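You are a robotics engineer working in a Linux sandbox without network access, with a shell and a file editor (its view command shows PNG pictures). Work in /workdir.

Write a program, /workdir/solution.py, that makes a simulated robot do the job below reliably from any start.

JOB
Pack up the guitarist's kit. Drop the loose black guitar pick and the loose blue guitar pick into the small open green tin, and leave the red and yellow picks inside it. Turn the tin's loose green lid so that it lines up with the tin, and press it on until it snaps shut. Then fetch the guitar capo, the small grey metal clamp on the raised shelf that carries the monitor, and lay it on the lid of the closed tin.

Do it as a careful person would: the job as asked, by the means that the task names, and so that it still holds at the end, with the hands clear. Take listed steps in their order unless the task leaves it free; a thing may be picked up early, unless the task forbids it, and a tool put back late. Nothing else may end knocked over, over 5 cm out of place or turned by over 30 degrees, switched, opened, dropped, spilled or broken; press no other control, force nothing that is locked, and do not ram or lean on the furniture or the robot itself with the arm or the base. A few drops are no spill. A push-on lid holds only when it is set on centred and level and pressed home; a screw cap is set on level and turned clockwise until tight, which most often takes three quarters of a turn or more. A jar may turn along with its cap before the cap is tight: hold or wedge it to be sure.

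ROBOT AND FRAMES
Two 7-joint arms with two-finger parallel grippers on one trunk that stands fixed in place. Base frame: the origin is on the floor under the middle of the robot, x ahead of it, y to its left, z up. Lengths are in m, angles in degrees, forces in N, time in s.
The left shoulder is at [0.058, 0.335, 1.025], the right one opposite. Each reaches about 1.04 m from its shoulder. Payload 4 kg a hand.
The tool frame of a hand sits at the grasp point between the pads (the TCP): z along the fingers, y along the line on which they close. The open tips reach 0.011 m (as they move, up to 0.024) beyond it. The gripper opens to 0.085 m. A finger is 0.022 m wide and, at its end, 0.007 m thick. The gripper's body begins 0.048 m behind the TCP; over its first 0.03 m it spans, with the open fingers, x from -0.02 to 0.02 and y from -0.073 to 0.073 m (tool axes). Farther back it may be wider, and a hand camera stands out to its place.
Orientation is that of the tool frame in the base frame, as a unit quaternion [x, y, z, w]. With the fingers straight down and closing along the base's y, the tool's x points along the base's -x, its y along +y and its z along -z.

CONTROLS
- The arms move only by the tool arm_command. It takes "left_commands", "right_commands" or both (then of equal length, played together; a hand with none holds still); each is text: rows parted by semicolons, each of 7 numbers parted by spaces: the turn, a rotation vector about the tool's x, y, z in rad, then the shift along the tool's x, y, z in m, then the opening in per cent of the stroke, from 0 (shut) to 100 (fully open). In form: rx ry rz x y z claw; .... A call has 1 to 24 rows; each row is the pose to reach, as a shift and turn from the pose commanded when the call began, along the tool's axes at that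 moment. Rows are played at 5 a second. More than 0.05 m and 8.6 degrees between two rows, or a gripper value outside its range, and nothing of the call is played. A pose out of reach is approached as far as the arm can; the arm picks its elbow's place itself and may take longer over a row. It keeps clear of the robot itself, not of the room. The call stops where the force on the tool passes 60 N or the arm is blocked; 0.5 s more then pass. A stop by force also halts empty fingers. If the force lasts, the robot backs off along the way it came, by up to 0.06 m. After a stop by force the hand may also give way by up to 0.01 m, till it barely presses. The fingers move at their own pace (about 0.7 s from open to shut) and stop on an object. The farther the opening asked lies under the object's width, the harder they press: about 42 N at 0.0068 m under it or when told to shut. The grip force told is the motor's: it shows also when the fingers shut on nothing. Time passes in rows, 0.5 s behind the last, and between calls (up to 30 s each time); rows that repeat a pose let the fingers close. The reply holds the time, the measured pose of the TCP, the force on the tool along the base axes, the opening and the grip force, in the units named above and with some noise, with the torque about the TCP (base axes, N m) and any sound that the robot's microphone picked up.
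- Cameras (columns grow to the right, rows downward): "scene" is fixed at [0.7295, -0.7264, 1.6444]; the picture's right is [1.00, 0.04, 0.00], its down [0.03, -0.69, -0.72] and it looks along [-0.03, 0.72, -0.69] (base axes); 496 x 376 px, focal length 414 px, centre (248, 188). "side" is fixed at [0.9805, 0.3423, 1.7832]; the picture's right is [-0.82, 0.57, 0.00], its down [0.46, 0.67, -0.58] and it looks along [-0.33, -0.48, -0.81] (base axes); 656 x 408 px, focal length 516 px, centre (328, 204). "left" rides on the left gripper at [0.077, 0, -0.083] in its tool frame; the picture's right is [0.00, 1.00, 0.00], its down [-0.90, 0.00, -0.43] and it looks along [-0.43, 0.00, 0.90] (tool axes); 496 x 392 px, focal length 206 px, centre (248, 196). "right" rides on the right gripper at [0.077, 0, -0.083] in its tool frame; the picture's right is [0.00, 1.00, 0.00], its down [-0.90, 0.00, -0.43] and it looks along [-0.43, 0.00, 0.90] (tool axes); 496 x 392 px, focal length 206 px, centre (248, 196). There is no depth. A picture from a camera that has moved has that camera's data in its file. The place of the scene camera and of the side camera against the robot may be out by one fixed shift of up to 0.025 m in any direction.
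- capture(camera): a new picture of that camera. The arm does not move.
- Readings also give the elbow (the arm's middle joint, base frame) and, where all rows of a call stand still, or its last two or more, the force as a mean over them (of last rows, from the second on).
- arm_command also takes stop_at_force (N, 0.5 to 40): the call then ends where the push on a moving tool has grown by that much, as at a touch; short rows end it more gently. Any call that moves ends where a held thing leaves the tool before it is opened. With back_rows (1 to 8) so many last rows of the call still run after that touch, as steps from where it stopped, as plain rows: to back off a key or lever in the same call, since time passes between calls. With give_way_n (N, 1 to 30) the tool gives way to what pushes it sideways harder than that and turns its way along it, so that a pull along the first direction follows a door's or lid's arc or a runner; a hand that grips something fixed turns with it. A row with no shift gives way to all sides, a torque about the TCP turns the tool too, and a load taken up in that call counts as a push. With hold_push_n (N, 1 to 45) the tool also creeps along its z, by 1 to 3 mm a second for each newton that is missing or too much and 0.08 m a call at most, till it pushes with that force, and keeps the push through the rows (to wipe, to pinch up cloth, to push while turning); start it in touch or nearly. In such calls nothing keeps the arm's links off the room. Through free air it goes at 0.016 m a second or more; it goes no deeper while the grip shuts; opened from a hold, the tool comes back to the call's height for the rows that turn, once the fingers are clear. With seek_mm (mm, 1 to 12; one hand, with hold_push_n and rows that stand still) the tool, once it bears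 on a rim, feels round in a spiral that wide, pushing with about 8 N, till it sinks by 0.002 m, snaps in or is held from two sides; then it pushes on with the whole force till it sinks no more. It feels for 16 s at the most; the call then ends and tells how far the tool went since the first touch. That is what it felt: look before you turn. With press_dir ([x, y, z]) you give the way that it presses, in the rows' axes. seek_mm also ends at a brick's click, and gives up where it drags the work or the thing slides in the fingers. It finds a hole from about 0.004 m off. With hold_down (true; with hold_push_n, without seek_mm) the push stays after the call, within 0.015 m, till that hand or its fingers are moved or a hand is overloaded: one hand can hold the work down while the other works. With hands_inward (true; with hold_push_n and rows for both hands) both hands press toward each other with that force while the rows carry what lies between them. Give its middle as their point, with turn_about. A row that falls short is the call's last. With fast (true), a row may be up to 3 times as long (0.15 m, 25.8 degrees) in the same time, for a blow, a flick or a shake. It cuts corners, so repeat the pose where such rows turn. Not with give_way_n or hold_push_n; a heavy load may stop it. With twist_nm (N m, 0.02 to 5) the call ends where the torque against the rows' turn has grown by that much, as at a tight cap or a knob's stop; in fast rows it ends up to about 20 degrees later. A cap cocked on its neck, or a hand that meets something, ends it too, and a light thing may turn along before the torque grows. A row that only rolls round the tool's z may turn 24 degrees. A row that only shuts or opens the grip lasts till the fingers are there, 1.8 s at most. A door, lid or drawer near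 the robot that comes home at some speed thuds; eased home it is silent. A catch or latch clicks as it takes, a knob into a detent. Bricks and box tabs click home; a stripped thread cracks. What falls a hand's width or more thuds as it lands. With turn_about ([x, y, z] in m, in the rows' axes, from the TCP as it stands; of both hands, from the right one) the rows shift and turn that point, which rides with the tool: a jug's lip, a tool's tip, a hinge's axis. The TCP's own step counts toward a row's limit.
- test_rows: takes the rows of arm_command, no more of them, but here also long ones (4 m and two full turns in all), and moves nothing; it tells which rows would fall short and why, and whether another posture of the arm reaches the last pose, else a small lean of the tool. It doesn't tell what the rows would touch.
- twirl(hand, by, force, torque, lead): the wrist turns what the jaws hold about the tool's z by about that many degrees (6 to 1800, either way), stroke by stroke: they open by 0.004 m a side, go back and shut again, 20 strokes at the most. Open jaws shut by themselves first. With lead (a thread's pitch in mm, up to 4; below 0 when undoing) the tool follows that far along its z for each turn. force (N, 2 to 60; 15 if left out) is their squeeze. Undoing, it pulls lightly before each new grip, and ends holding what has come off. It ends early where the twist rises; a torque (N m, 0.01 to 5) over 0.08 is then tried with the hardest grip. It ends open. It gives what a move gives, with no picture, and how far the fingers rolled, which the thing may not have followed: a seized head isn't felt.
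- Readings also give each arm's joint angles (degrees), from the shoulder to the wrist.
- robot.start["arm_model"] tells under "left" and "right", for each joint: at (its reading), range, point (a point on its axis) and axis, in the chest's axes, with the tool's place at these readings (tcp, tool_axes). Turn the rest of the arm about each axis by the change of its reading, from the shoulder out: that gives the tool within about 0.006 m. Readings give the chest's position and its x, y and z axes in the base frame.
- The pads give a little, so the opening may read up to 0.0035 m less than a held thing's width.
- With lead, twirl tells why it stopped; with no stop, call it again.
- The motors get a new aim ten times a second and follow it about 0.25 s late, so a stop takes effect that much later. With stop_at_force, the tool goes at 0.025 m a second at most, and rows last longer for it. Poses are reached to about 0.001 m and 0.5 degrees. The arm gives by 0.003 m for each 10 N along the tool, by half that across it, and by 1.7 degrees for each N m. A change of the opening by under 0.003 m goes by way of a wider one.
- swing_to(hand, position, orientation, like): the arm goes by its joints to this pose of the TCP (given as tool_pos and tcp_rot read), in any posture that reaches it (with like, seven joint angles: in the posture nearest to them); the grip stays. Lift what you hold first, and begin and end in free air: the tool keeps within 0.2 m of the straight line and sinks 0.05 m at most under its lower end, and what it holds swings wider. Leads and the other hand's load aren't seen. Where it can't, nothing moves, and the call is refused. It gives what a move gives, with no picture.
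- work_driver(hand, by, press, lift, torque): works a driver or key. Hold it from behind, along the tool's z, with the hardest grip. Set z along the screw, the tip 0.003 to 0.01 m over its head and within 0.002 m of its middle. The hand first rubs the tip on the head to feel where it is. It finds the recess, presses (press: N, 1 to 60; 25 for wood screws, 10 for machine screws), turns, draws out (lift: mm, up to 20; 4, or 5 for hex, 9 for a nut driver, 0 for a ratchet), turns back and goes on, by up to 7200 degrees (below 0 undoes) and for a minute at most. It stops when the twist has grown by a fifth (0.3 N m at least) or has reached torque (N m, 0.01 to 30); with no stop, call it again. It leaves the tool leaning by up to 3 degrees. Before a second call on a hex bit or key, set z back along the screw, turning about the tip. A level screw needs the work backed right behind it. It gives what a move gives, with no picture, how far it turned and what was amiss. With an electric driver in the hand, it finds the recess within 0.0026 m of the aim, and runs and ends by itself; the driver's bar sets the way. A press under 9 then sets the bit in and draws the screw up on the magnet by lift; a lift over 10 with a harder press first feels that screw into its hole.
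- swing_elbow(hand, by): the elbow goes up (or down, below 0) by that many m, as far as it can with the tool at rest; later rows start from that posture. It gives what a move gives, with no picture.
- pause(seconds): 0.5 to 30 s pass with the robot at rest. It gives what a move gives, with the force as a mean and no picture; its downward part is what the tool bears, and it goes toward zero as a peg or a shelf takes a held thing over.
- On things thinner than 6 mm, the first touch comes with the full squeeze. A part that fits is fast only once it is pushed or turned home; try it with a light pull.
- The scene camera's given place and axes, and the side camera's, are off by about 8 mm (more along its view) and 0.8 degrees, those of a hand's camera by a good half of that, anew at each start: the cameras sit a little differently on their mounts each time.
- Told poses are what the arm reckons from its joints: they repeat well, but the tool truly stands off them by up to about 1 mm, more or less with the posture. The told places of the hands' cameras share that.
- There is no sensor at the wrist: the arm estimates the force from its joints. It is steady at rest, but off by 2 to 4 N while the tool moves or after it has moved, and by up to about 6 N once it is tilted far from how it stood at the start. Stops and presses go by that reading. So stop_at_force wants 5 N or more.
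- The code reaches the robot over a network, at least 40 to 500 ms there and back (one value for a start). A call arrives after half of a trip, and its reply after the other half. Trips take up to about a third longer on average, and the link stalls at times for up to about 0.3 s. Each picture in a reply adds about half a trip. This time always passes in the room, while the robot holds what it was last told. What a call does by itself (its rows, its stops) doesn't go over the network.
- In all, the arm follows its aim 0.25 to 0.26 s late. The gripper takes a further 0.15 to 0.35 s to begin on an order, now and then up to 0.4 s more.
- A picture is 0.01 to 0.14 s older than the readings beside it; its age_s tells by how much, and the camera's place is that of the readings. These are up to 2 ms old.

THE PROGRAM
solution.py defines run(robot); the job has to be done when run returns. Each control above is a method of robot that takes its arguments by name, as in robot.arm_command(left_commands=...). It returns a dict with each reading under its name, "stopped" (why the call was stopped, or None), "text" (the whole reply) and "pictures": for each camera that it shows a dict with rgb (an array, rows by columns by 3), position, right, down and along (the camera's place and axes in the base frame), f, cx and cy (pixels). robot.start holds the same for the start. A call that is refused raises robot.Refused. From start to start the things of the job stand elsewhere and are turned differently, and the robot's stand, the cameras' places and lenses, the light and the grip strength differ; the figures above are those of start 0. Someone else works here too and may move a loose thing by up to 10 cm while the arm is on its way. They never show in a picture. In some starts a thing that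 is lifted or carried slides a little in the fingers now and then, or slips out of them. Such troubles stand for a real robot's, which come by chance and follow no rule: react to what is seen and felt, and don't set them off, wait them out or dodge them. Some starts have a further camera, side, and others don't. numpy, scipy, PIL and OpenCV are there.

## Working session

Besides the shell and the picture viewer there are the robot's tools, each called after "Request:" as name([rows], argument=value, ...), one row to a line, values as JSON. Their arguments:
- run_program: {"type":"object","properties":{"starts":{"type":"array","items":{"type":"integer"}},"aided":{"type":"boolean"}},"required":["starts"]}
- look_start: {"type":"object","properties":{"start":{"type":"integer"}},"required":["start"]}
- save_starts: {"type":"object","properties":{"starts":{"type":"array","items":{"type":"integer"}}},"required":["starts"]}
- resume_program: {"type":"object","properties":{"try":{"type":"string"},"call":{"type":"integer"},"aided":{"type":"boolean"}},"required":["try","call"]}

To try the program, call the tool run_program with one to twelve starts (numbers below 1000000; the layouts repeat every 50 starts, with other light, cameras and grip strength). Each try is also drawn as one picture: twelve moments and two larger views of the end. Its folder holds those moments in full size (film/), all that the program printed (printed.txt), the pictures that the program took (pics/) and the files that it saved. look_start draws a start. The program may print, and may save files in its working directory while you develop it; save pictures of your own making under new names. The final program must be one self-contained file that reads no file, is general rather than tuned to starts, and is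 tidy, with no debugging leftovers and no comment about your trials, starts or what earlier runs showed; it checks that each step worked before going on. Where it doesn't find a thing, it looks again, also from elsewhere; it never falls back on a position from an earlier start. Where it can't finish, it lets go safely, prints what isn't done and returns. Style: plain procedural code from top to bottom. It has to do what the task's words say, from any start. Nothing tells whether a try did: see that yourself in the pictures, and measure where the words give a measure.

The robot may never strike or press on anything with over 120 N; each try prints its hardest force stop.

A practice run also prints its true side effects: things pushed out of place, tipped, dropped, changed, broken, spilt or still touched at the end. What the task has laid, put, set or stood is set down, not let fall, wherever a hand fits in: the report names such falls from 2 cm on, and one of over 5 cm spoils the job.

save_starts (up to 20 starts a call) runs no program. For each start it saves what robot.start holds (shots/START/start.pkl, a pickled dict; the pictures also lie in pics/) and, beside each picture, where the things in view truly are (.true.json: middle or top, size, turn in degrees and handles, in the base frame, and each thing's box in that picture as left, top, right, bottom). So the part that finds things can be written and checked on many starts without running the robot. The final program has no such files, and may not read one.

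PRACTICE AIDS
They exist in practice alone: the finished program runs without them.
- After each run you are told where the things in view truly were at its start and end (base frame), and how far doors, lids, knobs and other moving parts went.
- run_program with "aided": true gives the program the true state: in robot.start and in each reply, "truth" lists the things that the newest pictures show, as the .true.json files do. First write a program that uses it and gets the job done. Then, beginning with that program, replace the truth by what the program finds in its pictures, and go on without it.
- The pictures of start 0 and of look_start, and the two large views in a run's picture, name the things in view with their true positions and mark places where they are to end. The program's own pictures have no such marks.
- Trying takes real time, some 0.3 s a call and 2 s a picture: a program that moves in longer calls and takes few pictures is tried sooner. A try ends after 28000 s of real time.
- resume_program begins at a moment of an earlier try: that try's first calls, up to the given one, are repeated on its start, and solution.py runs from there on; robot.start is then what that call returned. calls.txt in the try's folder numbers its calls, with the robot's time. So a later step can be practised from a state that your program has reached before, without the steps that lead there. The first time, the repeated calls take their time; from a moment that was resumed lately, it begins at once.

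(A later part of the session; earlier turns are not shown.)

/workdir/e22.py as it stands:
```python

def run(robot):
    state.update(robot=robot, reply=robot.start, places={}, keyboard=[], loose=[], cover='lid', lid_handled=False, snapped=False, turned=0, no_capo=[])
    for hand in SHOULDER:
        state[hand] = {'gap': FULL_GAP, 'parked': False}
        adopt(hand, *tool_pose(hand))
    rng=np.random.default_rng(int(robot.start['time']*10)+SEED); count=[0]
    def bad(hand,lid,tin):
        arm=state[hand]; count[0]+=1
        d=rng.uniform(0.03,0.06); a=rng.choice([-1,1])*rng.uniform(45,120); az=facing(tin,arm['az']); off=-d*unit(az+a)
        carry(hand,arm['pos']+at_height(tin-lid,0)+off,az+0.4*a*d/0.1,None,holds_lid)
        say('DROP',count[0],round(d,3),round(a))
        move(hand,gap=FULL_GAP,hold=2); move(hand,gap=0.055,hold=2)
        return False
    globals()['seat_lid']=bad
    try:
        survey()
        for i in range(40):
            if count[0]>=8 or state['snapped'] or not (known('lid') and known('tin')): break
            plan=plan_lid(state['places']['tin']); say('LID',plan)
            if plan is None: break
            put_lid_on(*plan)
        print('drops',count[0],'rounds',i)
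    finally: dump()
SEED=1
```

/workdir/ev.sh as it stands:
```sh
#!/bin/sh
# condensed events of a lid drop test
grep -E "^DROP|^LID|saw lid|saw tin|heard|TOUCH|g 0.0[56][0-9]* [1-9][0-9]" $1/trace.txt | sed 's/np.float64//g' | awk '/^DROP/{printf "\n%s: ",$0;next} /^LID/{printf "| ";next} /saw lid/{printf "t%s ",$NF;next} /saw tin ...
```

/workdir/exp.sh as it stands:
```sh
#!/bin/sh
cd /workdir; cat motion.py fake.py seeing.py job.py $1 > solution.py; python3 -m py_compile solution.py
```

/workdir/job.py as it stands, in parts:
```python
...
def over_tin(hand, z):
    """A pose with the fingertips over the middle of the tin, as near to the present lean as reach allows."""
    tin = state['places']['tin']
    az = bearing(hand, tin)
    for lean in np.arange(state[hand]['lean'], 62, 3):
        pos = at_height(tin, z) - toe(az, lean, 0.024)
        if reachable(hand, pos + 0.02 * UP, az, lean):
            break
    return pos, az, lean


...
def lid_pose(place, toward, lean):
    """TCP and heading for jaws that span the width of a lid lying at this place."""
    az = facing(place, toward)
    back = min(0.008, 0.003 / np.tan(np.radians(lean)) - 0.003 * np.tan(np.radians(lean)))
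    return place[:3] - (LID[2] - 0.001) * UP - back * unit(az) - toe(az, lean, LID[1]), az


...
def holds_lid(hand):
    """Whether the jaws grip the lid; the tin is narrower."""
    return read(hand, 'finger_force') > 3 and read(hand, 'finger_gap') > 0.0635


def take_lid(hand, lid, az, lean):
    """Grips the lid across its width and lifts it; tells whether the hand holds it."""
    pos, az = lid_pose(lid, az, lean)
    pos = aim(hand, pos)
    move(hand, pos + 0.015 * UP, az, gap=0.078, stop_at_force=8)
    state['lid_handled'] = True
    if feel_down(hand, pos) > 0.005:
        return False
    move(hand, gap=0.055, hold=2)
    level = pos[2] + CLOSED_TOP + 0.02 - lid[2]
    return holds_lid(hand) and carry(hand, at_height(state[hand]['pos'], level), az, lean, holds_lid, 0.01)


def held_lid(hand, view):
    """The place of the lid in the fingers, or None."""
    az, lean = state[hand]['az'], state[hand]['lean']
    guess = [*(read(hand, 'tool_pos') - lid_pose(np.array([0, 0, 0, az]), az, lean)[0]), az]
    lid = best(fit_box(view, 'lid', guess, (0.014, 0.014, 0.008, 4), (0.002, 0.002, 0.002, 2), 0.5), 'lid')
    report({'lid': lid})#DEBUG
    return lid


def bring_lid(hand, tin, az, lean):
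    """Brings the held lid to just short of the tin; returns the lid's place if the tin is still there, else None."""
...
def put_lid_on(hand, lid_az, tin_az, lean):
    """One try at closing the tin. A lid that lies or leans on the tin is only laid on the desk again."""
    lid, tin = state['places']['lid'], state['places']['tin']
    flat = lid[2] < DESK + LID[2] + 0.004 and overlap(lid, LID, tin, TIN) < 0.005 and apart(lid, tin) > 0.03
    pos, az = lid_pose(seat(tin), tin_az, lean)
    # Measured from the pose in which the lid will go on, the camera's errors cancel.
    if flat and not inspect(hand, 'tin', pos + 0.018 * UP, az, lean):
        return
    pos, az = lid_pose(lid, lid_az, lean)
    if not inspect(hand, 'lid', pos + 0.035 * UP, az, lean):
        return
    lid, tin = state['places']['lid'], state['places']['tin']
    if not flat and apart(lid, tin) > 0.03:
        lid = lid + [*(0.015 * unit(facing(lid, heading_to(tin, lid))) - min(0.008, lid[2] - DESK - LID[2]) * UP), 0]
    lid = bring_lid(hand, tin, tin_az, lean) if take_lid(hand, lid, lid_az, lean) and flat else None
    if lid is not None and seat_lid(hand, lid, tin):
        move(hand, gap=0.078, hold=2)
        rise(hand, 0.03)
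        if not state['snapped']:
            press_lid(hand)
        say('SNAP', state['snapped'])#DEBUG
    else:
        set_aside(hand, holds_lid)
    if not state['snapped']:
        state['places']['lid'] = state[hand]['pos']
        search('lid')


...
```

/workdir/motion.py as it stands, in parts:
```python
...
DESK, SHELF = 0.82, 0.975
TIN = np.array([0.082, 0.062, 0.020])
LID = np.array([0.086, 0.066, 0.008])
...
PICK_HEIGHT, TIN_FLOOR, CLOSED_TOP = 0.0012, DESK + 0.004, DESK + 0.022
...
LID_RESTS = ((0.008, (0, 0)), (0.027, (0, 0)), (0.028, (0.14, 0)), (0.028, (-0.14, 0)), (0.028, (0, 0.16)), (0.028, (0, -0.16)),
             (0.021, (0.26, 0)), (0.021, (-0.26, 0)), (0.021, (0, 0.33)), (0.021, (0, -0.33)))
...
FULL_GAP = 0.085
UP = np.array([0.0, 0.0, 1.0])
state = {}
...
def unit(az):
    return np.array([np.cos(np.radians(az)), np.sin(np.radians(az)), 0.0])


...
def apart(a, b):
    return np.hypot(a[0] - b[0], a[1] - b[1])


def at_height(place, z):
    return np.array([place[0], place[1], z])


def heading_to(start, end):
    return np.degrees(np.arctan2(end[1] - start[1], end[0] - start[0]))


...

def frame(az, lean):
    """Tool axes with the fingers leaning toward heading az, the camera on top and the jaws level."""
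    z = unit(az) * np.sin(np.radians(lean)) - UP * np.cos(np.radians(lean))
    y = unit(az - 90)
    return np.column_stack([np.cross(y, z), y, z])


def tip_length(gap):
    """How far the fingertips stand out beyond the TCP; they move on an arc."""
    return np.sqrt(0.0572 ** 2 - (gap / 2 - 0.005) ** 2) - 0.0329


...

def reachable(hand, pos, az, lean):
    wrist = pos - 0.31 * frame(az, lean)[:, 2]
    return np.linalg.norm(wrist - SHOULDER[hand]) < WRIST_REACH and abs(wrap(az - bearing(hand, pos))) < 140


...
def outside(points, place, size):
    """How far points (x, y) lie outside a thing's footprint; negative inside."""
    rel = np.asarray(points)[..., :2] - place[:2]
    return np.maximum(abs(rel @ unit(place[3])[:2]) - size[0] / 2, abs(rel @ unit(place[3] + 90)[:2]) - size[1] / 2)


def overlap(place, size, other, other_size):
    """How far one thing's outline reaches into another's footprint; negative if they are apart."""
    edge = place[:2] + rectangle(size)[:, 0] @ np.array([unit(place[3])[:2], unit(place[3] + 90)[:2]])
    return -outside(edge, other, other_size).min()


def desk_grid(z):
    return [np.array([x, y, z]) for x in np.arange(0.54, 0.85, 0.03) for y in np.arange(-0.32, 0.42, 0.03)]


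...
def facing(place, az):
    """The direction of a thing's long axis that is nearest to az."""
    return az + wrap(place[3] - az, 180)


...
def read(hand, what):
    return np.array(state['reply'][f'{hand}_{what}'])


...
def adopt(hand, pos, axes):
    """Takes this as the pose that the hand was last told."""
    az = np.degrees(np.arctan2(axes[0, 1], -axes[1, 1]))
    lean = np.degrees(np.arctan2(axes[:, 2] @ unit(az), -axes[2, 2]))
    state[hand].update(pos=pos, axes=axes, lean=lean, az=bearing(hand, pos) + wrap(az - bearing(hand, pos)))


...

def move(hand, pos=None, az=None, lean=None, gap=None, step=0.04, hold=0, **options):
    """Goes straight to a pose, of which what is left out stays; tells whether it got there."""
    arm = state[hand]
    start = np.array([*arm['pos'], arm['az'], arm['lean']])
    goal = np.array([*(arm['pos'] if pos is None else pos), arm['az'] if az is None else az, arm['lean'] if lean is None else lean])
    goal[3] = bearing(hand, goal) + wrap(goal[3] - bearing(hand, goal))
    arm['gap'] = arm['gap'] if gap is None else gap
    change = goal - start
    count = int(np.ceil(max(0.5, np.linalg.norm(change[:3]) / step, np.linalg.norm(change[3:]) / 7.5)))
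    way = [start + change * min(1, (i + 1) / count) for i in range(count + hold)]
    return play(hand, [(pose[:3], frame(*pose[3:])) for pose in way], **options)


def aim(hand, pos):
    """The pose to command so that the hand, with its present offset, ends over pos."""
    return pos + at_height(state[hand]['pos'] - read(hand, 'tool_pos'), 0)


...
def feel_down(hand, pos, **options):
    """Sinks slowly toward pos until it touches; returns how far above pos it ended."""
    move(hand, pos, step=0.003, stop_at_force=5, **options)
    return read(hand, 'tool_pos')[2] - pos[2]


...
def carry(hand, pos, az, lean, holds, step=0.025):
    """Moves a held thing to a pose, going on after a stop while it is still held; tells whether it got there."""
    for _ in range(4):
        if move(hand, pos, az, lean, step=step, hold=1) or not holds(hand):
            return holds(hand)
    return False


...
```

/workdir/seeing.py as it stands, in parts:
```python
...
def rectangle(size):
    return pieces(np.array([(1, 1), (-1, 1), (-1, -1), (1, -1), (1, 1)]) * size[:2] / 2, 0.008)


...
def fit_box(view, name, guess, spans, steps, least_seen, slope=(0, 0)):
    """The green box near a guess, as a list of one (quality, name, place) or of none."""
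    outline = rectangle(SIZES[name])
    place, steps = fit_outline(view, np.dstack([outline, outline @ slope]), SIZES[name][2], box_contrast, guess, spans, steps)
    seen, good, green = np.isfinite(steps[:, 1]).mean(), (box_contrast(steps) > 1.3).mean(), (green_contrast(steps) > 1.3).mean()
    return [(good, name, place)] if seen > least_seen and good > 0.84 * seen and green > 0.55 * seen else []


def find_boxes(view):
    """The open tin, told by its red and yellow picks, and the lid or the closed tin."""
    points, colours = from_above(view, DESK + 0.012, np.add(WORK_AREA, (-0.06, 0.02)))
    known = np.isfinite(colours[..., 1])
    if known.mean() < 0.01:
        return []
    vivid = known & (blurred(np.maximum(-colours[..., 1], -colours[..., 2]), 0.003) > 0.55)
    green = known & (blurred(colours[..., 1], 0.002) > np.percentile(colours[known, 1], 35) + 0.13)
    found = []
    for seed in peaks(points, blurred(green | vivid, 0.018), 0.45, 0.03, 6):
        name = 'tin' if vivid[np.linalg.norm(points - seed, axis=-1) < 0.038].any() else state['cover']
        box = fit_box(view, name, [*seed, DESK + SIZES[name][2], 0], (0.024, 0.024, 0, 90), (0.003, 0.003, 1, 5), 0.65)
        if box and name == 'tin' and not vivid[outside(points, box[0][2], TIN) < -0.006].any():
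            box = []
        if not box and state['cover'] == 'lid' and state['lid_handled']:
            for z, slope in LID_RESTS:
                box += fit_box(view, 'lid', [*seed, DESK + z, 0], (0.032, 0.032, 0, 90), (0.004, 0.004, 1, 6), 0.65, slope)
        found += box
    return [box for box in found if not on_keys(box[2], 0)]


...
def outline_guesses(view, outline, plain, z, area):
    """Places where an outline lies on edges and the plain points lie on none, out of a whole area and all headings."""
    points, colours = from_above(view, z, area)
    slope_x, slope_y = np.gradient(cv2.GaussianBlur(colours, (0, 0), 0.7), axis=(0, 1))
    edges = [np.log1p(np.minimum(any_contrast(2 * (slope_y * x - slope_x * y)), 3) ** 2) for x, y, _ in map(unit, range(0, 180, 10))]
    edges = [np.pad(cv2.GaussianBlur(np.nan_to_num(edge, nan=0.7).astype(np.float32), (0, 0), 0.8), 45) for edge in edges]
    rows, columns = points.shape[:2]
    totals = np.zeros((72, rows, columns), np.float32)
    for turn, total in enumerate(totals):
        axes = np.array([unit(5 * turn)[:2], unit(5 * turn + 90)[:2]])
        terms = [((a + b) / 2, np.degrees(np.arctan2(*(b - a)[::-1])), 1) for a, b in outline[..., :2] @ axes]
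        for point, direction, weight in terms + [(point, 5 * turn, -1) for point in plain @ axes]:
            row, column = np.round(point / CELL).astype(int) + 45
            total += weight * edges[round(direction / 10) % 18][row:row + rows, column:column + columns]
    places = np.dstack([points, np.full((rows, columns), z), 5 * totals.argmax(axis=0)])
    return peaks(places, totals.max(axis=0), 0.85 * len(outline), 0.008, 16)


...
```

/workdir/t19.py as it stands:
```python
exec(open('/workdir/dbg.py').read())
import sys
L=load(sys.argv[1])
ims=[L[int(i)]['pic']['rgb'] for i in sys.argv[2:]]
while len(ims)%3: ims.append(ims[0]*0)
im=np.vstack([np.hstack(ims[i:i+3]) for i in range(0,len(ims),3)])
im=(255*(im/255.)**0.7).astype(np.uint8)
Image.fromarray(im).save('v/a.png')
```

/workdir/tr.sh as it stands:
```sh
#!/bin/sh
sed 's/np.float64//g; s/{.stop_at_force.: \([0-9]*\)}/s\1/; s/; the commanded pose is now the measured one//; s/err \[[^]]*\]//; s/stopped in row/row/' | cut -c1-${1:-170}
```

```bash
cd /workdir; ./ev.sh runs/067_start72 | cut -c1-900; grep -A12 "^DROP" runs/067_start72/trace.txt | grep "LOOK\|DROP"
```

```text
t0 | t0 g0.066 g0.066 g0.066 t0 g0.066 
DROP 1 0.058 -117: t18 | t18 t18 | t18 | t18 t23 | t23 t11 | t11 g0.066 g0.066 g0.066 T t0 | t0 g0.066 g0.066 g0.066 t0 g0.066 
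DROP 2 0.039 87: t18 | t18 g0.0647 g0.0647 g0.0647 T t0 | t0 g0.066 g0.066 g0.066 t0 g0.066 
DROP 3 0.047 -86: t18 | t18 t18 | t18 T t18 | t18 T t18 | t18 g0.0653 g0.0653 g0.0653 T t0 | t0 g0.066 g0.066 g0.066 t0 g0.066 
DROP 4 0.057 -100: t18 | t18 | t18 | t18 | t18 | t18 | t18 | t18 | t18 T t19 | t19 | t19 T t18 | t18 T t18 | t18 | t18 | t18 | t18 | t18 T t18 | t18 | t18 T t18 | t18 T t18 | t18 | t18 T t18 | t18 | t18 T t18 | t18 | t18 T t18 | t18 
DROP 1 0.058 -117
LOOK 9 right lookouts
LOOK 10 right inspect
DROP 2 0.039 87
LOOK 23 right lookouts
LOOK 24 right inspect
DROP 3 0.047 -86
LOOK 30 left lookouts
DROP 4 0.057 -100
LOOK 48 left lookouts
LOOK 49 right lookouts
```

```bash
cd /workdir; python3 - <<'E'
m=open('motion.py').read()
old=m[m.index("def frame(az, lean):"):m.index("def tip_length")]
m=m.replace(old,'''def frame(az, lean, roll=0):
    """Tool axes with the fingers leaning toward heading az and the camera on top; roll lifts the left jaw."""
    lean, roll = np.radians([lean, roll])
    y = unit(az - 90) * np.cos(roll) - UP * np.sin(roll)
    z = unit(az) * np.sin(lean) + np.cross(unit(az), y) * np.cos(lean)
    return np.column_stack([np.cross(y, z), y, z])


''')
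m=m.replace('''    lean = np.degrees(np.arctan2(axes[:, 2] @ unit(az), -axes[2, 2]))
    state[hand].update(pos=pos, axes=axes, lean=lean, az=''','''    lean, roll = np.degrees(np.arcsin([axes[:, 2] @ unit(az), -axes[2, 1]]))
    state[hand].update(pos=pos, axes=axes, lean=lean, roll=roll, az=''')
m=m.replace("def move(hand, pos=None, az=None, lean=None, gap=None, step=0.04, hold=0, **options):\n    \"\"\"Goes straight to a pose, of which what is left out stays; tells whether it got there.\"\"\"",
"def move(hand, pos=None, az=None, lean=None, gap=None, roll=0, step=0.04, hold=0, **options):\n    \"\"\"Goes straight to a pose, of which what is None stays; tells whether it got there.\"\"\"")
m=m.replace("start = np.array([*arm['pos'], arm['az'], arm['lean']])","start = np.array([*arm['pos'], arm['az'], arm['lean'], arm['roll']])")
m=m.replace("arm['lean'] if lean is None else lean])","arm['lean'] if lean is None else lean, roll])")
old=m[m.index("def overlap(place"):m.index("def desk_grid")]
m=m.replace(old,'''def level_axes(heading):
    return np.array([unit(heading)[:2], unit(heading + 90)[:2]])


def rim(place, size):
    """Points (x, y) round a box's footprint."""
    return place[:2] + rectangle(size)[:, 0] @ level_axes(place[3])


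def overlap(place, size, other, other_size):
    """How far one thing's outline reaches into another's footprint; negative if they are apart."""
    return -outside(rim(place, size), other, other_size).min()


def on_tin(lid):
    """Whether a lid at this place must lie or lean on the tin."""
    tin = state['places'].get('tin')
    return tin is not None and (overlap(lid, LID, tin, TIN) > 0.005 or apart(lid, tin) < 0.03)


''')
open('motion.py','w').write(m)

s=open('seeing.py').read()
old=s[s.index("        if not box and state['cover'] == 'lid' and"):s.index("        found += box\n")]
s=s.replace(old,'''        if state['cover'] == 'lid' and state['lid_handled'] and (not box or name == 'lid' and on_tin(box[0][2])):
            box = [fit for z, slope in LID_RESTS
                   for fit in fit_box(view, 'lid', [*seed, DESK + z, 0], (0.032, 0.032, 0, 90), (0.004, 0.004, 1, 6), 0.65, slope)]
            box = [fit for fit in box if (fit[2][2] > DESK + 0.01) == on_tin(fit[2])] or box
''')
s=s.replace("axes = np.array([unit(5 * turn)[:2], unit(5 * turn + 90)[:2]])","axes = level_axes(5 * turn)")
open('seeing.py','w').write(s)

j=open('job.py').read()
old=j[j.index("def take_lid("):j.index("def held_lid")]
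j=j.replace(old,'''def lid_grip(lid, tin, az):
    """The place at which to grip a lid, and the roll of the jaws. One that leans on the tin needs them low or aslant."""
    if not on_tin(lid) or apart(lid, tin) < 0.03:
        return lid, 0
    ahead, left = min((rim(tin, TIN) - lid[:2]) @ level_axes(az).T / LID[:2], key=np.linalg.norm)
    if abs(left) > abs(ahead):
        return np.array([lid[0], lid[1], DESK + 0.021, lid[3]]), np.copysign(18, left)
    lower = min(0.008, lid[2] - DESK - LID[2])
    return lid + [*(0.015 * unit(facing(lid, heading_to(tin, lid))) - lower * UP), 0], 0


def take_lid(hand, az, lean):
    """Grips the lid across its width and lifts it; tells whether the hand holds it."""
    lid, roll = lid_grip(state['places']['lid'], state['places']['tin'], facing(state['places']['lid'], az))
    pos, az = lid_pose(lid, az, lean)
    level = pos[2] + CLOSED_TOP + 0.02 - lid[2]
    pos = aim(hand, lid[:3] + frame(az, lean, roll) @ frame(az, lean).T @ (pos - lid[:3]))
    move(hand, pos + 0.015 * UP, az, gap=FULL_GAP if on_tin(lid) else 0.078, roll=roll, stop_at_force=8)
    state['lid_handled'] = True
    if feel_down(hand, pos, roll=roll) > 0.005:
        return False
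    move(hand, gap=0.055, roll=roll, hold=2)
    return holds_lid(hand) and carry(hand, at_height(state[hand]['pos'], level), az, lean, holds_lid, 0.01)


''')
j=j.replace("flat = lid[2] < DESK + LID[2] + 0.004 and overlap(lid, LID, tin, TIN) < 0.005 and apart(lid, tin) > 0.03","flat = lid[2] < DESK + LID[2] + 0.004 and not on_tin(lid)")
old=j[j.index("    lid, tin = state['places']['lid'], state['places']['tin']\n    if not flat and apart"):j.index("    if lid is not None and seat_lid")]
j=j.replace(old,'''    tin = state['places']['tin']
    lid = bring_lid(hand, tin, tin_az, lean) if take_lid(hand, lid_az, lean) and flat else None
''')
open('job.py','w').write(j)
E
./build.sh; python3 - <<'E'
exec(open('/workdir/dbg.py').read())
print(frame(20,30).round(3)); 
z = unit(20) * np.sin(np.radians(30)) - UP * np.cos(np.radians(30)); y=unit(-70); print(np.column_stack([np.cross(y, z), y, z]).round(3))
state['left']={}; adopt('left',np.array([0.6,0.2,0.9]),frame(20,-55,18)); print(state['left'], np.linalg.det(frame(20,30,18)))
E
./exp.sh e22.py
```

```text
1382 solution.py
[[ 0.814  0.342  0.47 ]
 [ 0.296 -0.94   0.171]
 [ 0.5    0.    -0.866]]
[[ 0.814  0.342  0.47 ]
 [ 0.296 -0.94   0.171]
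 [ 0.5    0.    -0.866]]
{'pos': array([0.6, 0.2, 0.9]), 'axes': array([[ 0.4524,  0.3253, -0.8304],
       [ 0.434 , -0.8937, -0.1136],
       [-0.7791, -0.309 , -0.5455]]), 'lean': np.float64(-55.0), 'roll': np.float64(18.0), 'az': np.float64(20.000000000000007)} 1.0
```

Request:
resume_program(try="024_start72", call=48, aided=true)

```text
start 72: the program ran to its end; ended at 1530 s after 582 calls; force stops 0; side effects: none; picture: runs/068_start72/film.png
truly, at the start (base frame, m): guitar pick middle [0.532, 0.124, 0.821], turned 70.0 degrees; pick tin middle [0.671, -0.014, 0.83], turned -31.0 degrees; guitar pick middle [0.592, 0.11, 0.821], turned -160.0 degrees; guitar capo middle [0.988, -0.308, 0.987], turned -93.0 degrees; tin lid middle [0.63, 0.2, 0.824], turned -90.0 degrees
truly, at the end (base frame, m): guitar pick middle [0.678, -0.016, 0.825], turned 26.0 degrees; pick tin middle [0.677, -0.018, 0.83], turned -33.0 degrees; guitar pick middle [0.679, -0.016, 0.826], turned -153.0 degrees; guitar capo middle [0.988, -0.308, 0.987], turned -93.0 degrees; tin lid middle [0.727, -0.018, 0.835], turned -9.0 degrees; guitar pick middle [0.669, -0.033, 0.825], turned 56.0 degrees; guitar pick middle [0.689, -0.003, 0.825], turned 57.0 degrees; ctrl key middle [0.71, -0.128, 0.827], slid to -0.0 (shut 0.0, open 0.002); shift key middle [0.728, -0.135, 0.827], slid to -0.0 (shut 0.0, open 0.002); caps key middle [0.747, -0.131, 0.827], slid to -0.0 (shut 0.0, open 0.002); fn key middle [0.71, -0.154, 0.827], slid to -0.0 (shut 0.0, open 0.002); tab key middle [0.765, -0.128, 0.827], slid to -0.0 (shut 0.0, open 0.002); grave key middle [0.783, -0.124, 0.827], slid to -0.0 (shut 0.0, open 0.002); letter a key middle [0.747,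 -0.156, 0.827], slid to -0.0 (shut 0.0, open 0.002); letter z key middle [0.728, -0.165, 0.827], slid to -0.0 (shut 0.0, open 0.002); letter q key middle [0.765, -0.151, 0.827], slid to -0.0 (shut 0.0, open 0.002)
truly, parts that move: ctrl key slides from 0 (shut) to 2 (open) mm: -0 at the start, -0 to -0 on the way, -0 at the end; shift key slides from 0 (shut) to 2 (open) mm: -0 at the start, -0 to -0 on the way, -0 at the end; caps key slides from 0 (shut) to 2 (open) mm: -0 at the start, -0 to -0 on the way, -0 at the end; tab key slides from 0 (shut) to 2 (open) mm: -0 at the start, -0 to -0 on the way, -0 at the end; fn key slides from 0 (shut) to 2 (open) mm: -0 at the start, -0 to -0 on the way, -0 at the end; grave key slides from 0 (shut) to 2 (open) mm: -0 at the start, -0 to -0 on the way, -0 at the end; letter a key slides from 0 (shut) to 2 (open) mm: -0 at the start, -0 to -0 on the way, -0 at the end; letter z key slides from 0 (shut) to 2 (open) mm: -0 at the start, -0 to -0 on the way, -0 at the end
drops 7 rounds 39
```

```bash
cd /workdir; ./ev.sh runs/068_start72 | cut -c1-900; grep -A14 "^DROP" runs/068_start72/trace.txt | grep "LOOK\|DROP" | tr '\n' ' '
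```

```text
t0 | t0 g0.066 g0.066 g0.066 t1 g0.066 
DROP 1 0.058 -117: t18 | t18 | t18 g0.066 g0.066 g0.066 T t0 | t0 g0.066 g0.066 g0.066 t0 g0.066 
DROP 2 0.039 87: t18 | t18 g0.066 g0.066 g0.066 T t0 | t0 g0.066 g0.066 g0.066 t0 g0.066 
DROP 3 0.047 -86: t18 | t18 g0.066 g0.066 g0.066 T t0 | t0 g0.066 g0.066 g0.066 t0 g0.066 
DROP 4 0.057 -100: t18 | t18 | t18 | t18 g0.066 g0.066 g0.066 T t0 | t0 g0.066 g0.066 g0.066 t0 g0.066 
DROP 5 0.048 -96: t18 | t18 g0.0664 g0.0664 g0.0664 T t0 | t0 g0.066 g0.066 g0.066 t0 g0.066 
DROP 6 0.039 -117: t20 | t20 g0.0664 g0.0664 g0.0664 T t0 | t0 g0.066 g0.066 g0.066 t0 g0.066 
DROP 7 0.054 119: t18 | t18 t18 | t18 t18 | t18 t18 | t18 t18 | t18 | t18 | t18 t18 | t18 t18 | t18 t18 | t18 t18 | t18 t18 | t18 t18 | t18 t18 | t18 t18 | t18 t18 | t18 | t18 | t18 t18 | t18 | t18 | t18 t18 | t18 t18 | t18 t18 | t18 t18 
DROP 1 0.058 -117 LOOK 9 right lookouts LOOK 10 right inspect DROP 2 0.039 87 LOOK 16 right lookouts LOOK 17 right inspect DROP 3 0.047 -86 LOOK 23 right lookouts LOOK 24 right inspect DROP 4 0.057 -100 LOOK 29 right lookouts LOOK 30 right inspect DROP 5 0.048 -96 LOOK 37 right lookouts LOOK 38 right inspect DROP 6 0.039 -117 LOOK 44 right lookouts LOOK 45 right inspect DROP 7 0.054 119 LOOK 51 right lookouts LOOK 52 right lookouts LOOK 53 right inspect 
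```

```bash
cd /workdir; sed -n '/^DROP 7/,$p' runs/068_start72/trace.txt | ./tr.sh 125 | head -42; python3 t19.py 068_start72 51 52 53 54 55 56
```

```text
DROP 7 0.054 119
  r t=667 [ 0.7292 -0.0241  0.8739] 82 12  F [0.1, -3.0, 0.1] g 0.0852 0.0    J [18, 69, -11, 22, 0, 84, 60]
  r t=669 [ 0.7292 -0.0241  0.8739] 82 12  F [0.0, -3.0, 0.0] g 0.0553 0.1    J [18, 69, -11, 22, 0, 84, 60]
  r t=671 [ 0.7292 -0.0241  0.8739] 82 12  F [0.3, -3.3, -0.6] g 0.0712 0.1    J [18, 69, -11, 22, 0, 84, 60]
  r t=672 [ 0.7292 -0.0241  0.89  ] 82 12  F [1.3, -2.4, 0.2] g 0.0712 0.1    J [19, 69, -11, 19, 0, 87, 60]
SEARCH lid
  r t=675 [ 0.58  -0.03   0.955] 0 25  F [0.5, -1.8, 0.1] g 0.0852 0.0    J [52, 32, 23, 88, 4, 41, -37]
LOOK 51 right lookouts
  r t=681 [ 0.68  -0.03   0.955] -0 30  F [-0.2, -0.5, -1.3] g 0.0852 0.1    J [44, 40, 22, 75, 2, 41, -32]
LOOK 52 right lookouts
   saw lid [ 0.7285 -0.0195  0.841  80.0625] off [ 1.5 -1.5] z -10.0 turn -0.9 tilt 18
LID ('right', (80.0625), (56.5625), 17)
  r t=688 [ 0.7281 -0.0219  0.89  ] 80 17  F [0.0, -0.9, 1.0] g 0.0852 0.1    J [15, 64, -16, 31, 1, 77, 59]
  r t=690 [ 0.7281 -0.0219  0.8885] 80 17  F [0.5, -0.4, 0.1] g 0.0852 0.0    J [15, 64, -16, 31, 1, 77, 59]
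LOOK 53 right inspect
SEARCH lid
  r t=697 [ 0.58  -0.03   0.955] 0 25  F [-0.1, 0.8, 0.1] g 0.0852 0.1    J [51, 32, 22, 88, 5, 41, -38]
LOOK 54 right lookouts
   saw lid [ 0.7279 -0.0196  0.841  80.0625] off [ 0.9 -1.6] z -10.0 turn -0.9 tilt 18
  r t=705 [ 0.7281 -0.0219  0.89  ] 80 17  F [-1.0, -2.1, 0.5] g 0.0852 0.0    J [15, 65, -18, 30, 2, 77, 59]
  r t=706 [ 0.7281 -0.0219  0.8885] 80 17  F [-0.8, -2.8, 1.9] g 0.0852 0.1    J [15, 65, -18, 31, 2, 77, 58]
  r t=708 [ 0.731  -0.0239  0.8678] 80 18  F [-2.1, -2.0, -0.3] g 0.0852 0.0   s8 J [17, 77, -18, 4, 0, 97, 58]
ASTRAY
  r t=709 [ 0.731  -0.0239  0.8528] 80 17  F [-1.6, -1.5, -1.0] g 0.0852 0.0   s5 J [17, 78, -18, 3, -1, 97, 58]
ASTRAY
  r t=711 [ 0.726  -0.0226  0.8766] 80 17  F [-0.7, -2.7, -0.2] g 0.0852 0.1    J [14, 64, -17, 34, 1, 74, 59]
  r t=712 [ 0.726  -0.0226  0.89  ] 80 17  F [-0.1, -1.8, 0.3] g 0.0852 0.1    J [14, 64, -17, 33, 1, 76, 59]
SEARCH lid
  r t=715 [ 0.58  -0.03   0.955] 0 25  F [0.9, -3.0, 0.5] g 0.0852 0.1    J [51, 31, 21, 88, 4, 41, -38]
LOOK 55 right lookouts
  r t=722 [ 0.68  -0.03   0.955] -0 30  F [0.0, -1.5, -0.3] g 0.0852 0.0    J [44, 40, 20, 75, 3, 41, -33]
LOOK 56 right lookouts
   saw lid [ 0.7289 -0.02    0.841  80.0625] off [ 1.9 -2. ] z -10.0 turn -0.9 tilt 18
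LID ('right', (80.0625), (56.5625), 17)
  r t=729 [ 0.7285 -0.0224  0.89  ] 80 17  F [-0.9, -1.7, 1.5] g 0.0852 0.2    J [14, 64, -19, 32, 3, 76, 58]
  r t=730 [ 0.7285 -0.0224  0.8885] 80 17  F [-1.1, -1.0, 0.4] g 0.0852 0.1    J [14, 64, -19, 32, 3, 76, 58]
LOOK 57 right inspect
SEARCH lid
  r t=738 [ 0.58  -0.03   0.955] 0 25  F [-0.4, 0.4, -2.0] g 0.0852 0.1    J [49, 31, 19, 88, 7, 41, -40]
LOOK 58 right lookouts
  r t=743 [ 0.68  -0.03   0.955] -0 30  F [0.6, -0.4, 0.8] g 0.0852 0.1    J [42, 40, 18, 75, 6, 41, -35]
LOOK 59 right lookouts
```

View /workdir/v/a.png

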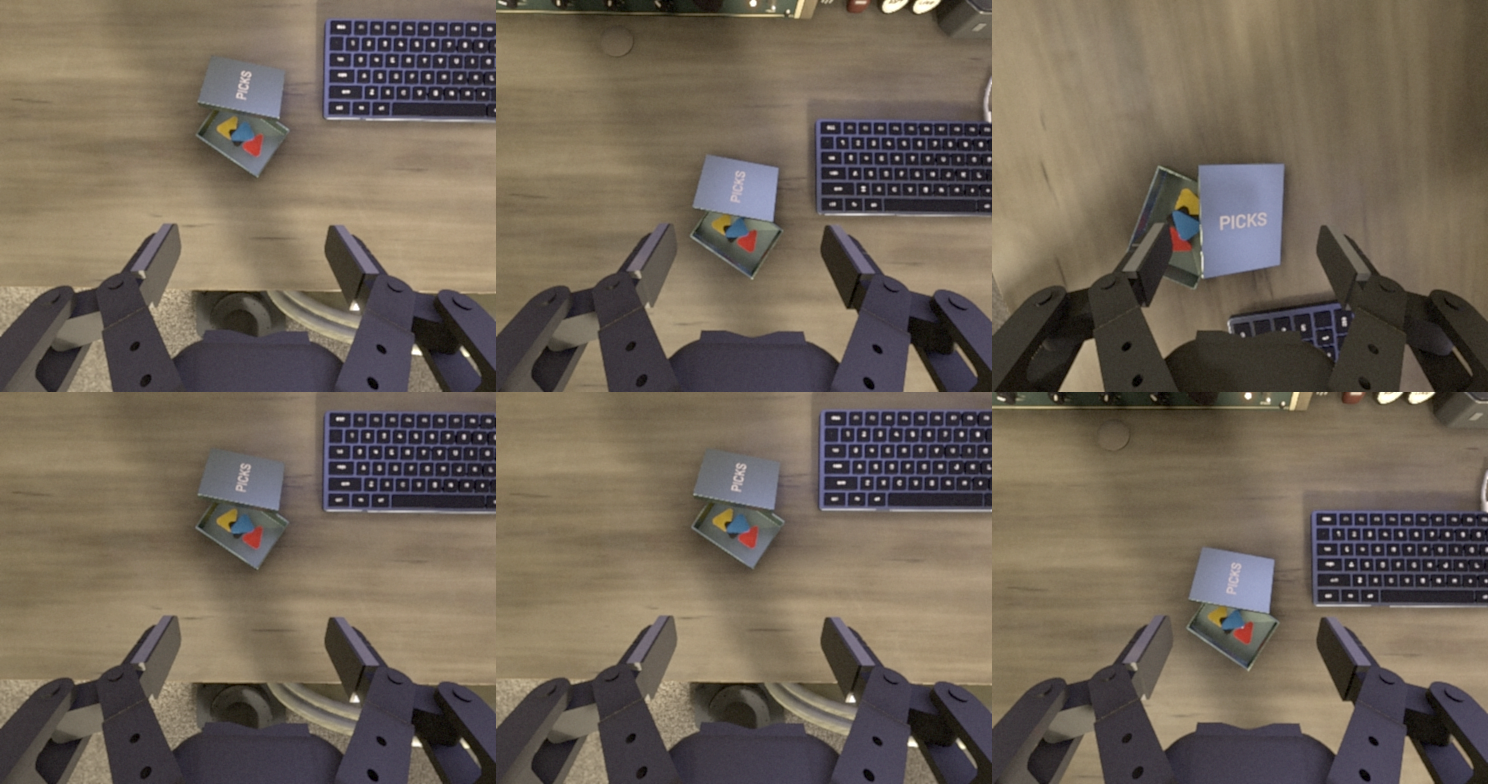

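```bash
cd /workdir; python3 - <<'E'
m=open('motion.py').read()
m=m.replace('''def reachable(hand, pos, az, lean):
    wrist = pos - 0.31 * frame(az, lean)[:, 2]''','''def reachable(hand, pos, az, lean, roll=0):
    wrist = pos - 0.31 * frame(az, lean, roll)[:, 2]''')
open('motion.py','w').write(m)
j=open('job.py').read()
j=j.replace('''    level = pos[2] + CLOSED_TOP + 0.02 - lid[2]
    pos = aim(''','''    roll = next((share * roll for share in (1, 0.7, 0.4) if reachable(hand, pos, az, lean, share * roll)), 0)
    level = pos[2] + CLOSED_TOP + 0.02 - lid[2]
    pos = aim(''')
open('job.py','w').write(j)
e=open('e22.py').read()
e=e.replace("d=rng.uniform(0.03,0.06); a=rng.choice([-1,1])*rng.uniform(45,120)","d=rng.uniform(0.01,0.07); a=rng.choice([-1,1])*rng.uniform(10,100)").replace("SEED=1","SEED=2").replace("count[0]>=8","count[0]>=10").replace("range(40)","range(45)")
open('e22.py','w').write(e)
E
./exp.sh e22.py
```

```text
(no output)
```

Request:
resume_program(try="024_start79", call=59, aided=true)

```text
start 79: the program ran to its end; ended at 525 s after 239 calls; force stops 0; side effects: none; picture: runs/069_start79/film.png
truly, at the start (base frame, m): guitar pick middle [0.516, 0.038, 0.821], turned -156.0 degrees; pick tin middle [0.602, 0.082, 0.83], turned 87.0 degrees; guitar pick middle [0.831, 0.098, 0.821], turned 140.0 degrees; guitar capo middle [0.988, -0.308, 0.987], turned -93.0 degrees; tin lid middle [0.63, 0.2, 0.824], turned -90.0 degrees; guitar pick middle [0.583, 0.085, 0.825], turned 177.0 degrees; guitar pick middle [0.619, 0.083, 0.825], turned 177.0 degrees
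truly, at the end (base frame, m): guitar pick middle [0.611, 0.092, 0.825], turned -146.0 degrees; pick tin middle [0.611, 0.093, 0.83], turned 85.0 degrees; guitar pick middle [0.612, 0.092, 0.827], turned 150.0 degrees; guitar capo middle [0.988, -0.308, 0.987], turned -93.0 degrees; tin lid middle [0.584, 0.159, 0.824], turned -95.0 degrees; guitar pick middle [0.592, 0.095, 0.825], turned 174.0 degrees; guitar pick middle [0.628, 0.091, 0.825], turned 174.0 degrees; ctrl key middle [0.71, -0.128, 0.827], slid to -0.0 (shut 0.0, open 0.002); shift key middle [0.728, -0.135, 0.827], slid to -0.0 (shut 0.0, open 0.002); caps key middle [0.747, -0.131, 0.827], slid to -0.0 (shut 0.0, open 0.002); round cover cap middle [0.913, 0.143, 0.821], turned -90.0 degrees; fn key middle [0.71, -0.154, 0.827], slid to -0.0 (shut 0.0, open 0.002); tab key middle [0.765, -0.128, 0.827], slid to -0.0 (shut 0.0, open 0.002); grave key middle [0.783, -0.124, 0.827], slid to -0.0 (shut 0.0, open 0.002); letter a key middle [0.747, -0.156, 0.827], slid to -0.0 (shut 0.0, open 0.002); letter z key middle [0.728, -0.165, 0.827], slid to -0.0 (shut 0.0, open 0.002)
truly, parts that move: forward arrow key slides from 0 (shut) to 2 (open) mm: -0 at the start, -0 to -0 on the way, -0 at the end; keypad zero key slides from 0 (shut) to 2 (open) mm: -0 at the start, -0 to -0 on the way, -0 at the end; down arrow key slides from 0 (shut) to 2 (open) mm: -0 at the start, -0 to -0 on the way, -0 at the end; back arrow key slides from 0 (shut) to 2 (open) mm: -0 at the start, -0 to -0 on the way, -0 at the end; keypad dot key slides from 0 (shut) to 2 (open) mm: -0 at the start, -0 to -0 on the way, -0 at the end; second ctrl key slides from 0 (shut) to 2 (open) mm: -0 at the start, -0 to -0 on the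 way, -0 at the end; pop filter turns from 0 (shut) to -60 (open) degrees: -0 at the start, -0 to -0 on the way, -0 at the end; second fn key slides from 0 (shut) to 2 (open) mm: -0 at the start, -0 to -0 on the way, -0 at the end
drops 5 rounds 15
```

```bash
cd /workdir; ./ev.sh runs/069_start79 | cut -c1-900; sed -n '/^DROP 5/,$p' runs/069_start79/trace.txt | ./tr.sh 125 | head -42; grep -c LOOK runs/069_start79/trace.txt
```

```text
t0 | t0 t0 g0.066 g0.066 g0.066 t0 g0.066 
DROP 1 0.061 72: t16 | t16 g0.066 g0.066 g0.066 T t0 | t0 g0.066 g0.066 g0.066 t0 g0.066 
DROP 2 0.012 -69: t10 | t10 g0.0664 g0.0664 g0.0664 T t0 | t0 t0 g0.066 g0.066 g0.066 t0 g0.066 
DROP 3 0.016 -24: t9 | t9 t9 | t9 g0.0664 g0.0664 g0.0664 T t0 | t0 t0 g0.066 g0.066 g0.066 t0 g0.066 
DROP 4 0.035 -41: t16 | t16 g0.0668 g0.0668 g0.0668 T t0 | t0 g0.066 g0.066 g0.066 t0 g0.066 
DROP 5 0.068 -64: t14 | t14 t18 | t18 g0.062 t0 | t0 g0.062 t0 | t0 | t0 t0 | 
DROP 5 0.068 -64
  l t=440 [0.5763 0.1492 0.8739] -21 12  F [1.5, 0.5, -0.6] g 0.0852 0.1    J [29, 34, 15, 95, -14, 40, 14]
  l t=442 [0.5763 0.1492 0.8739] -21 12  F [1.4, 0.3, -0.5] g 0.0552 0.1    J [29, 34, 15, 95, -14, 40, 14]
  l t=443 [0.5763 0.1492 0.8739] -21 12  F [1.3, 0.8, 0.0] g 0.0712 0.0    J [29, 34, 15, 95, -14, 40, 14]
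  l t=444 [0.5763 0.1492 0.89  ] -21 12  F [-0.4, 0.2, -1.2] g 0.0712 0.0    J [29, 33, 16, 94, -14, 43, 14]
SEARCH lid
  l t=446 [0.52  0.12  0.955] -30 20  F [0.0, 0.1, -0.3] g 0.0852 0.1    J [32, 19, 12, 105, -12, 37, 17]
LOOK 37 left lookouts
   saw lid [  0.5765   0.1556   0.841  -15.9375] off [-1.5 -1.4] z -7.0 turn 1.1 tilt 14
LID ('left', (-15.9375), (-4.0625), 32)
  l t=449 [0.574  0.1563 0.89  ] -16 32  F [0.6, 1.1, -1.4] g 0.0852 0.0    J [26, 26, 8, 116, -20, 6, 16]
  l t=450 [0.574  0.1563 0.8892] -16 32  F [0.2, 2.3, -2.6] g 0.0852 0.0    J [25, 26, 8, 116, -20, 6, 16]
LOOK 38 left inspect
SEARCH lid
  l t=454 [0.52  0.12  0.955] -30 20  F [0.3, 0.3, 0.7] g 0.0852 0.1    J [33, 19, 12, 105, -11, 37, 16]
LOOK 39 left lookouts
   saw lid [  0.5765   0.1563   0.841  -16.3125] off [-1.5 -0.7] z -7.0 turn 0.7 tilt 14
  l t=458 [0.574  0.1563 0.89  ] -16 32  F [0.8, 0.3, -1.3] g 0.0852 0.0    J [26, 26, 9, 116, -23, 6, 19]
  l t=460 [0.574  0.1563 0.8892] -16 32  F [1.3, 0.6, -2.0] g 0.0852 0.0    J [26, 26, 9, 116, -23, 6, 19]
  l t=461 [0.5744 0.1561 0.8692] -16 32  F [-0.4, 1.8, 0.5] g 0.078 0.1   s8 J [23, 29, 5, 117, -23, 2, 20]
  l t=463 [0.5744 0.1561 0.8542] -16 32  F [0.3, 0.9, 3.6] g 0.0784 0.3   s5 J [21, 31, 2, 118, -22, 0, 20]
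  l t=464 [0.5744 0.1561 0.8542] -16 32  F [-1.8, 0.8, 8.3] g 0.056 2.4    J [20, 30, 1, 118, -22, 0, 20]
  l t=466 [0.5744 0.1561 0.8542] -16 32  F [-0.8, 1.3, -1.9] g 0.0724 0.1    J [19, 30, 1, 118, -22, 0, 20]
  l t=467 [0.5744 0.1561 0.89  ] -16 32  F [0.0, -0.1, -2.1] g 0.0724 0.0    J [26, 26, 9, 116, -22, 6, 19]
SEARCH lid
  l t=469 [0.52  0.12  0.955] -30 20  F [0.1, 0.7, -1.3] g 0.0852 0.1    J [33, 20, 14, 105, -13, 37, 18]
LOOK 40 left lookouts
   saw lid [ 0.6098  0.0914  0.828  -7.5   ] off [ 27.8 -68.6] z -19.0 turn 3.5 tilt 18
LID ('left', (-7.5), (-4.0625), 12)
  l t=473 [0.609  0.0915 0.89  ] -8 12  F [0.1, 0.1, -1.1] g 0.0852 0.0    J [38, 40, 22, 82, -14, 50, -6]
  l t=474 [0.609  0.0915 0.8749] -8 12  F [0.8, 0.8, -0.5] g 0.0852 0.0    J [37, 41, 21, 83, -14, 47, -6]
LOOK 41 left inspect
   saw tin [ 0.608   0.091   0.84   -6.0938] off [0. 1.] z 0.0 turn -0.1 tilt 0
   saw lid [ 0.6033  0.0914  0.828  -6.    ] off [ 21.3 -68.6] z -19.0 turn 5.0 tilt 18
  l t=476 [0.6024 0.0912 0.8549] -6 12  F [1.1, -0.5, -0.7] g 0.0852 0.1   s8 J [38, 42, 21, 85, -15, 44, -8]
  l t=478 [0.6024 0.0912 0.8399] -6 12  F [1.8, 0.0, 1.6] g 0.0852 0.3   s5 J [38, 43, 21, 86, -15, 42, -7]
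  l t=480 [0.6024 0.0912 0.8399] -6 12  F [0.4, 0.8, 10.3] g 0.062 29.8    J [39, 43, 22, 86, -15, 43, -8]
  l t=482 [0.6024 0.0912 0.8399] -6 12  F [1.7, -0.6, -1.2] g 0.078 0.0    J [39, 43, 22, 86, -14, 43, -8]
  l t=483 [0.6024 0.0912 0.89  ] -6 12  F [0.8, 0.7, -1.6] g 0.078 0.1    J [38, 39, 22, 83, -14, 49, -8]
SEARCH lid
  l t=485 [0.52  0.12  0.955] -30 20  F [0.1, 0.1, -0.3] g 0.0848 0.0    J [32, 20, 12, 105, -12, 37, 17]
LOOK 42 left lookouts
49
```

```bash
cd /workdir; sed -n '/^LOOK 42/,$p' runs/069_start79/trace.txt | ./tr.sh 125 | head -42; python3 t19.py 069_start79 37 38 40 41 42 43 44 45 48
```

```text
LOOK 42 left lookouts
   saw lid [ 0.6113  0.0925  0.828  -6.1875] off [ 28.3 -66.5] z 1.0 turn -0.2 tilt 0
LID ('left', (-6.1875), (-6.09375), 12)
  l t=489 [0.6105 0.0926 0.89  ] -6 12  F [-2.0, 0.5, 0.2] g 0.0848 0.0    J [37, 40, 20, 81, -13, 50, -8]
  l t=490 [0.6105 0.0926 0.8749] -6 12  F [-0.5, 1.1, 0.8] g 0.0848 0.0    J [36, 41, 20, 82, -13, 48, -8]
LOOK 43 left inspect
   saw tin [ 0.6088  0.0906  0.84   -3.9062] off [-1.2 -0.4] z 0.0 turn 2.1 tilt 0
   saw lid [ 0.6048  0.0925  0.828  -5.1875] off [ 21.8 -66.5] z 1.0 turn 0.8 tilt 0
  l t=492 [0.6043 0.0916 0.8549] -5 12  F [-0.7, 0.7, -0.8] g 0.0848 0.1   s8 J [38, 42, 21, 84, -15, 45, -8]
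  l t=494 [0.6043 0.0916 0.8399] -5 12  F [-1.8, 0.2, 1.5] g 0.0852 0.8   s5 J [38, 44, 21, 85, -16, 43, -8]
  l t=496 [0.6043 0.0916 0.8399] -5 12  F [-1.2, 3.0, 11.7] g 0.062 30.3    J [38, 43, 22, 85, -15, 43, -8]
  l t=499 [0.6043 0.0916 0.8399] -5 12  F [-0.4, 1.5, -0.4] g 0.078 0.0    J [39, 43, 22, 85, -15, 43, -8]
  l t=500 [0.6043 0.0916 0.89  ] -5 12  F [-0.3, 1.3, -2.1] g 0.078 0.0    J [39, 40, 22, 82, -14, 49, -9]
SEARCH lid
  l t=502 [0.52  0.12  0.955] -30 20  F [-0.8, 1.4, -1.6] g 0.0848 0.1    J [32, 19, 12, 105, -12, 37, 17]
LOOK 44 left lookouts
   saw lid [ 0.6114  0.0946  0.841  -8.0625] off [ 27.4 -64.4] z 14.0 turn -3.1 tilt 0
LID ('left', (-8.0625), (-3.90625), 12)
  l t=506 [0.6106 0.0947 0.89  ] -8 12  F [1.0, 0.2, -1.8] g 0.0848 0.1    J [36, 40, 20, 82, -13, 49, -6]
  l t=507 [0.6106 0.0947 0.8879] -8 12  F [1.3, 0.2, -1.5] g 0.0848 0.0    J [36, 40, 20, 82, -13, 49, -6]
LOOK 45 left inspect
   saw tin [ 0.6097  0.0917  0.84   -3.9062] off [-1.3 -1.3] z 0.0 turn 1.1 tilt 0
SEARCH lid
  l t=509 [0.6106 0.0947 0.89  ] -8 12  F [0.9, 0.2, -1.2] g 0.0848 0.0    J [36, 40, 20, 82, -13, 49, -6]
  l t=510 [0.52  0.12  0.955] -30 20  F [-1.0, 1.1, -2.5] g 0.0848 0.1    J [33, 20, 13, 105, -12, 37, 17]
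LOOK 46 left lookouts
   saw lid [ 0.582   0.1595  0.828  -4.6875] off [-2.   0.5] z 1.0 turn 0.3 tilt 0
LID ('left', (-4.6875), (-3.90625), 52)
  l t=515 [0.6046 0.092  0.89  ] -4 52  F [0.5, 3.1, -0.3] g 0.0848 0.1    J [57, 38, 29, 121, -30, -22, -4]
  l t=516 [0.6046 0.092  0.8721] -4 52  F [0.8, 2.7, 0.9] g 0.0848 0.0    J [55, 40, 27, 121, -28, -25, -6]
LOOK 47 left inspect
   saw tin [ 0.6108  0.0923  0.84   -5.625 ] off [-0.2 -0.7] z 0.0 turn -0.6 tilt 0
   saw lid [ 0.9399  0.022   0.848  99.1875] off [ 355.9 -137. ] z 21.0 turn -75.8 tilt 0
  l t=522 [0.6046 0.092  0.89  ] -4 52  F [-0.9, 2.6, -0.7] g 0.0848 0.0    J [57, 38, 29, 121, -30, -22, -4]
  l t=523 [0.5769 0.1599 0.89  ] -5 52  F [1.4, 1.3, -1.8] g 0.0848 0.1    J [45, 33, 22, 132, -17, -32, -8]
  l t=524 [0.5769 0.1599 0.8751] -5 52  F [0.1, 1.8, -0.7] g 0.0848 0.0    J [44, 36, 21, 132, -17, -35, -10]
LOOK 48 left inspect
   saw lid [  0.936    0.1376   0.848  -69.1875] off [352.  -21.4] z 21.0 turn -64.2 tilt 0
LID None
```

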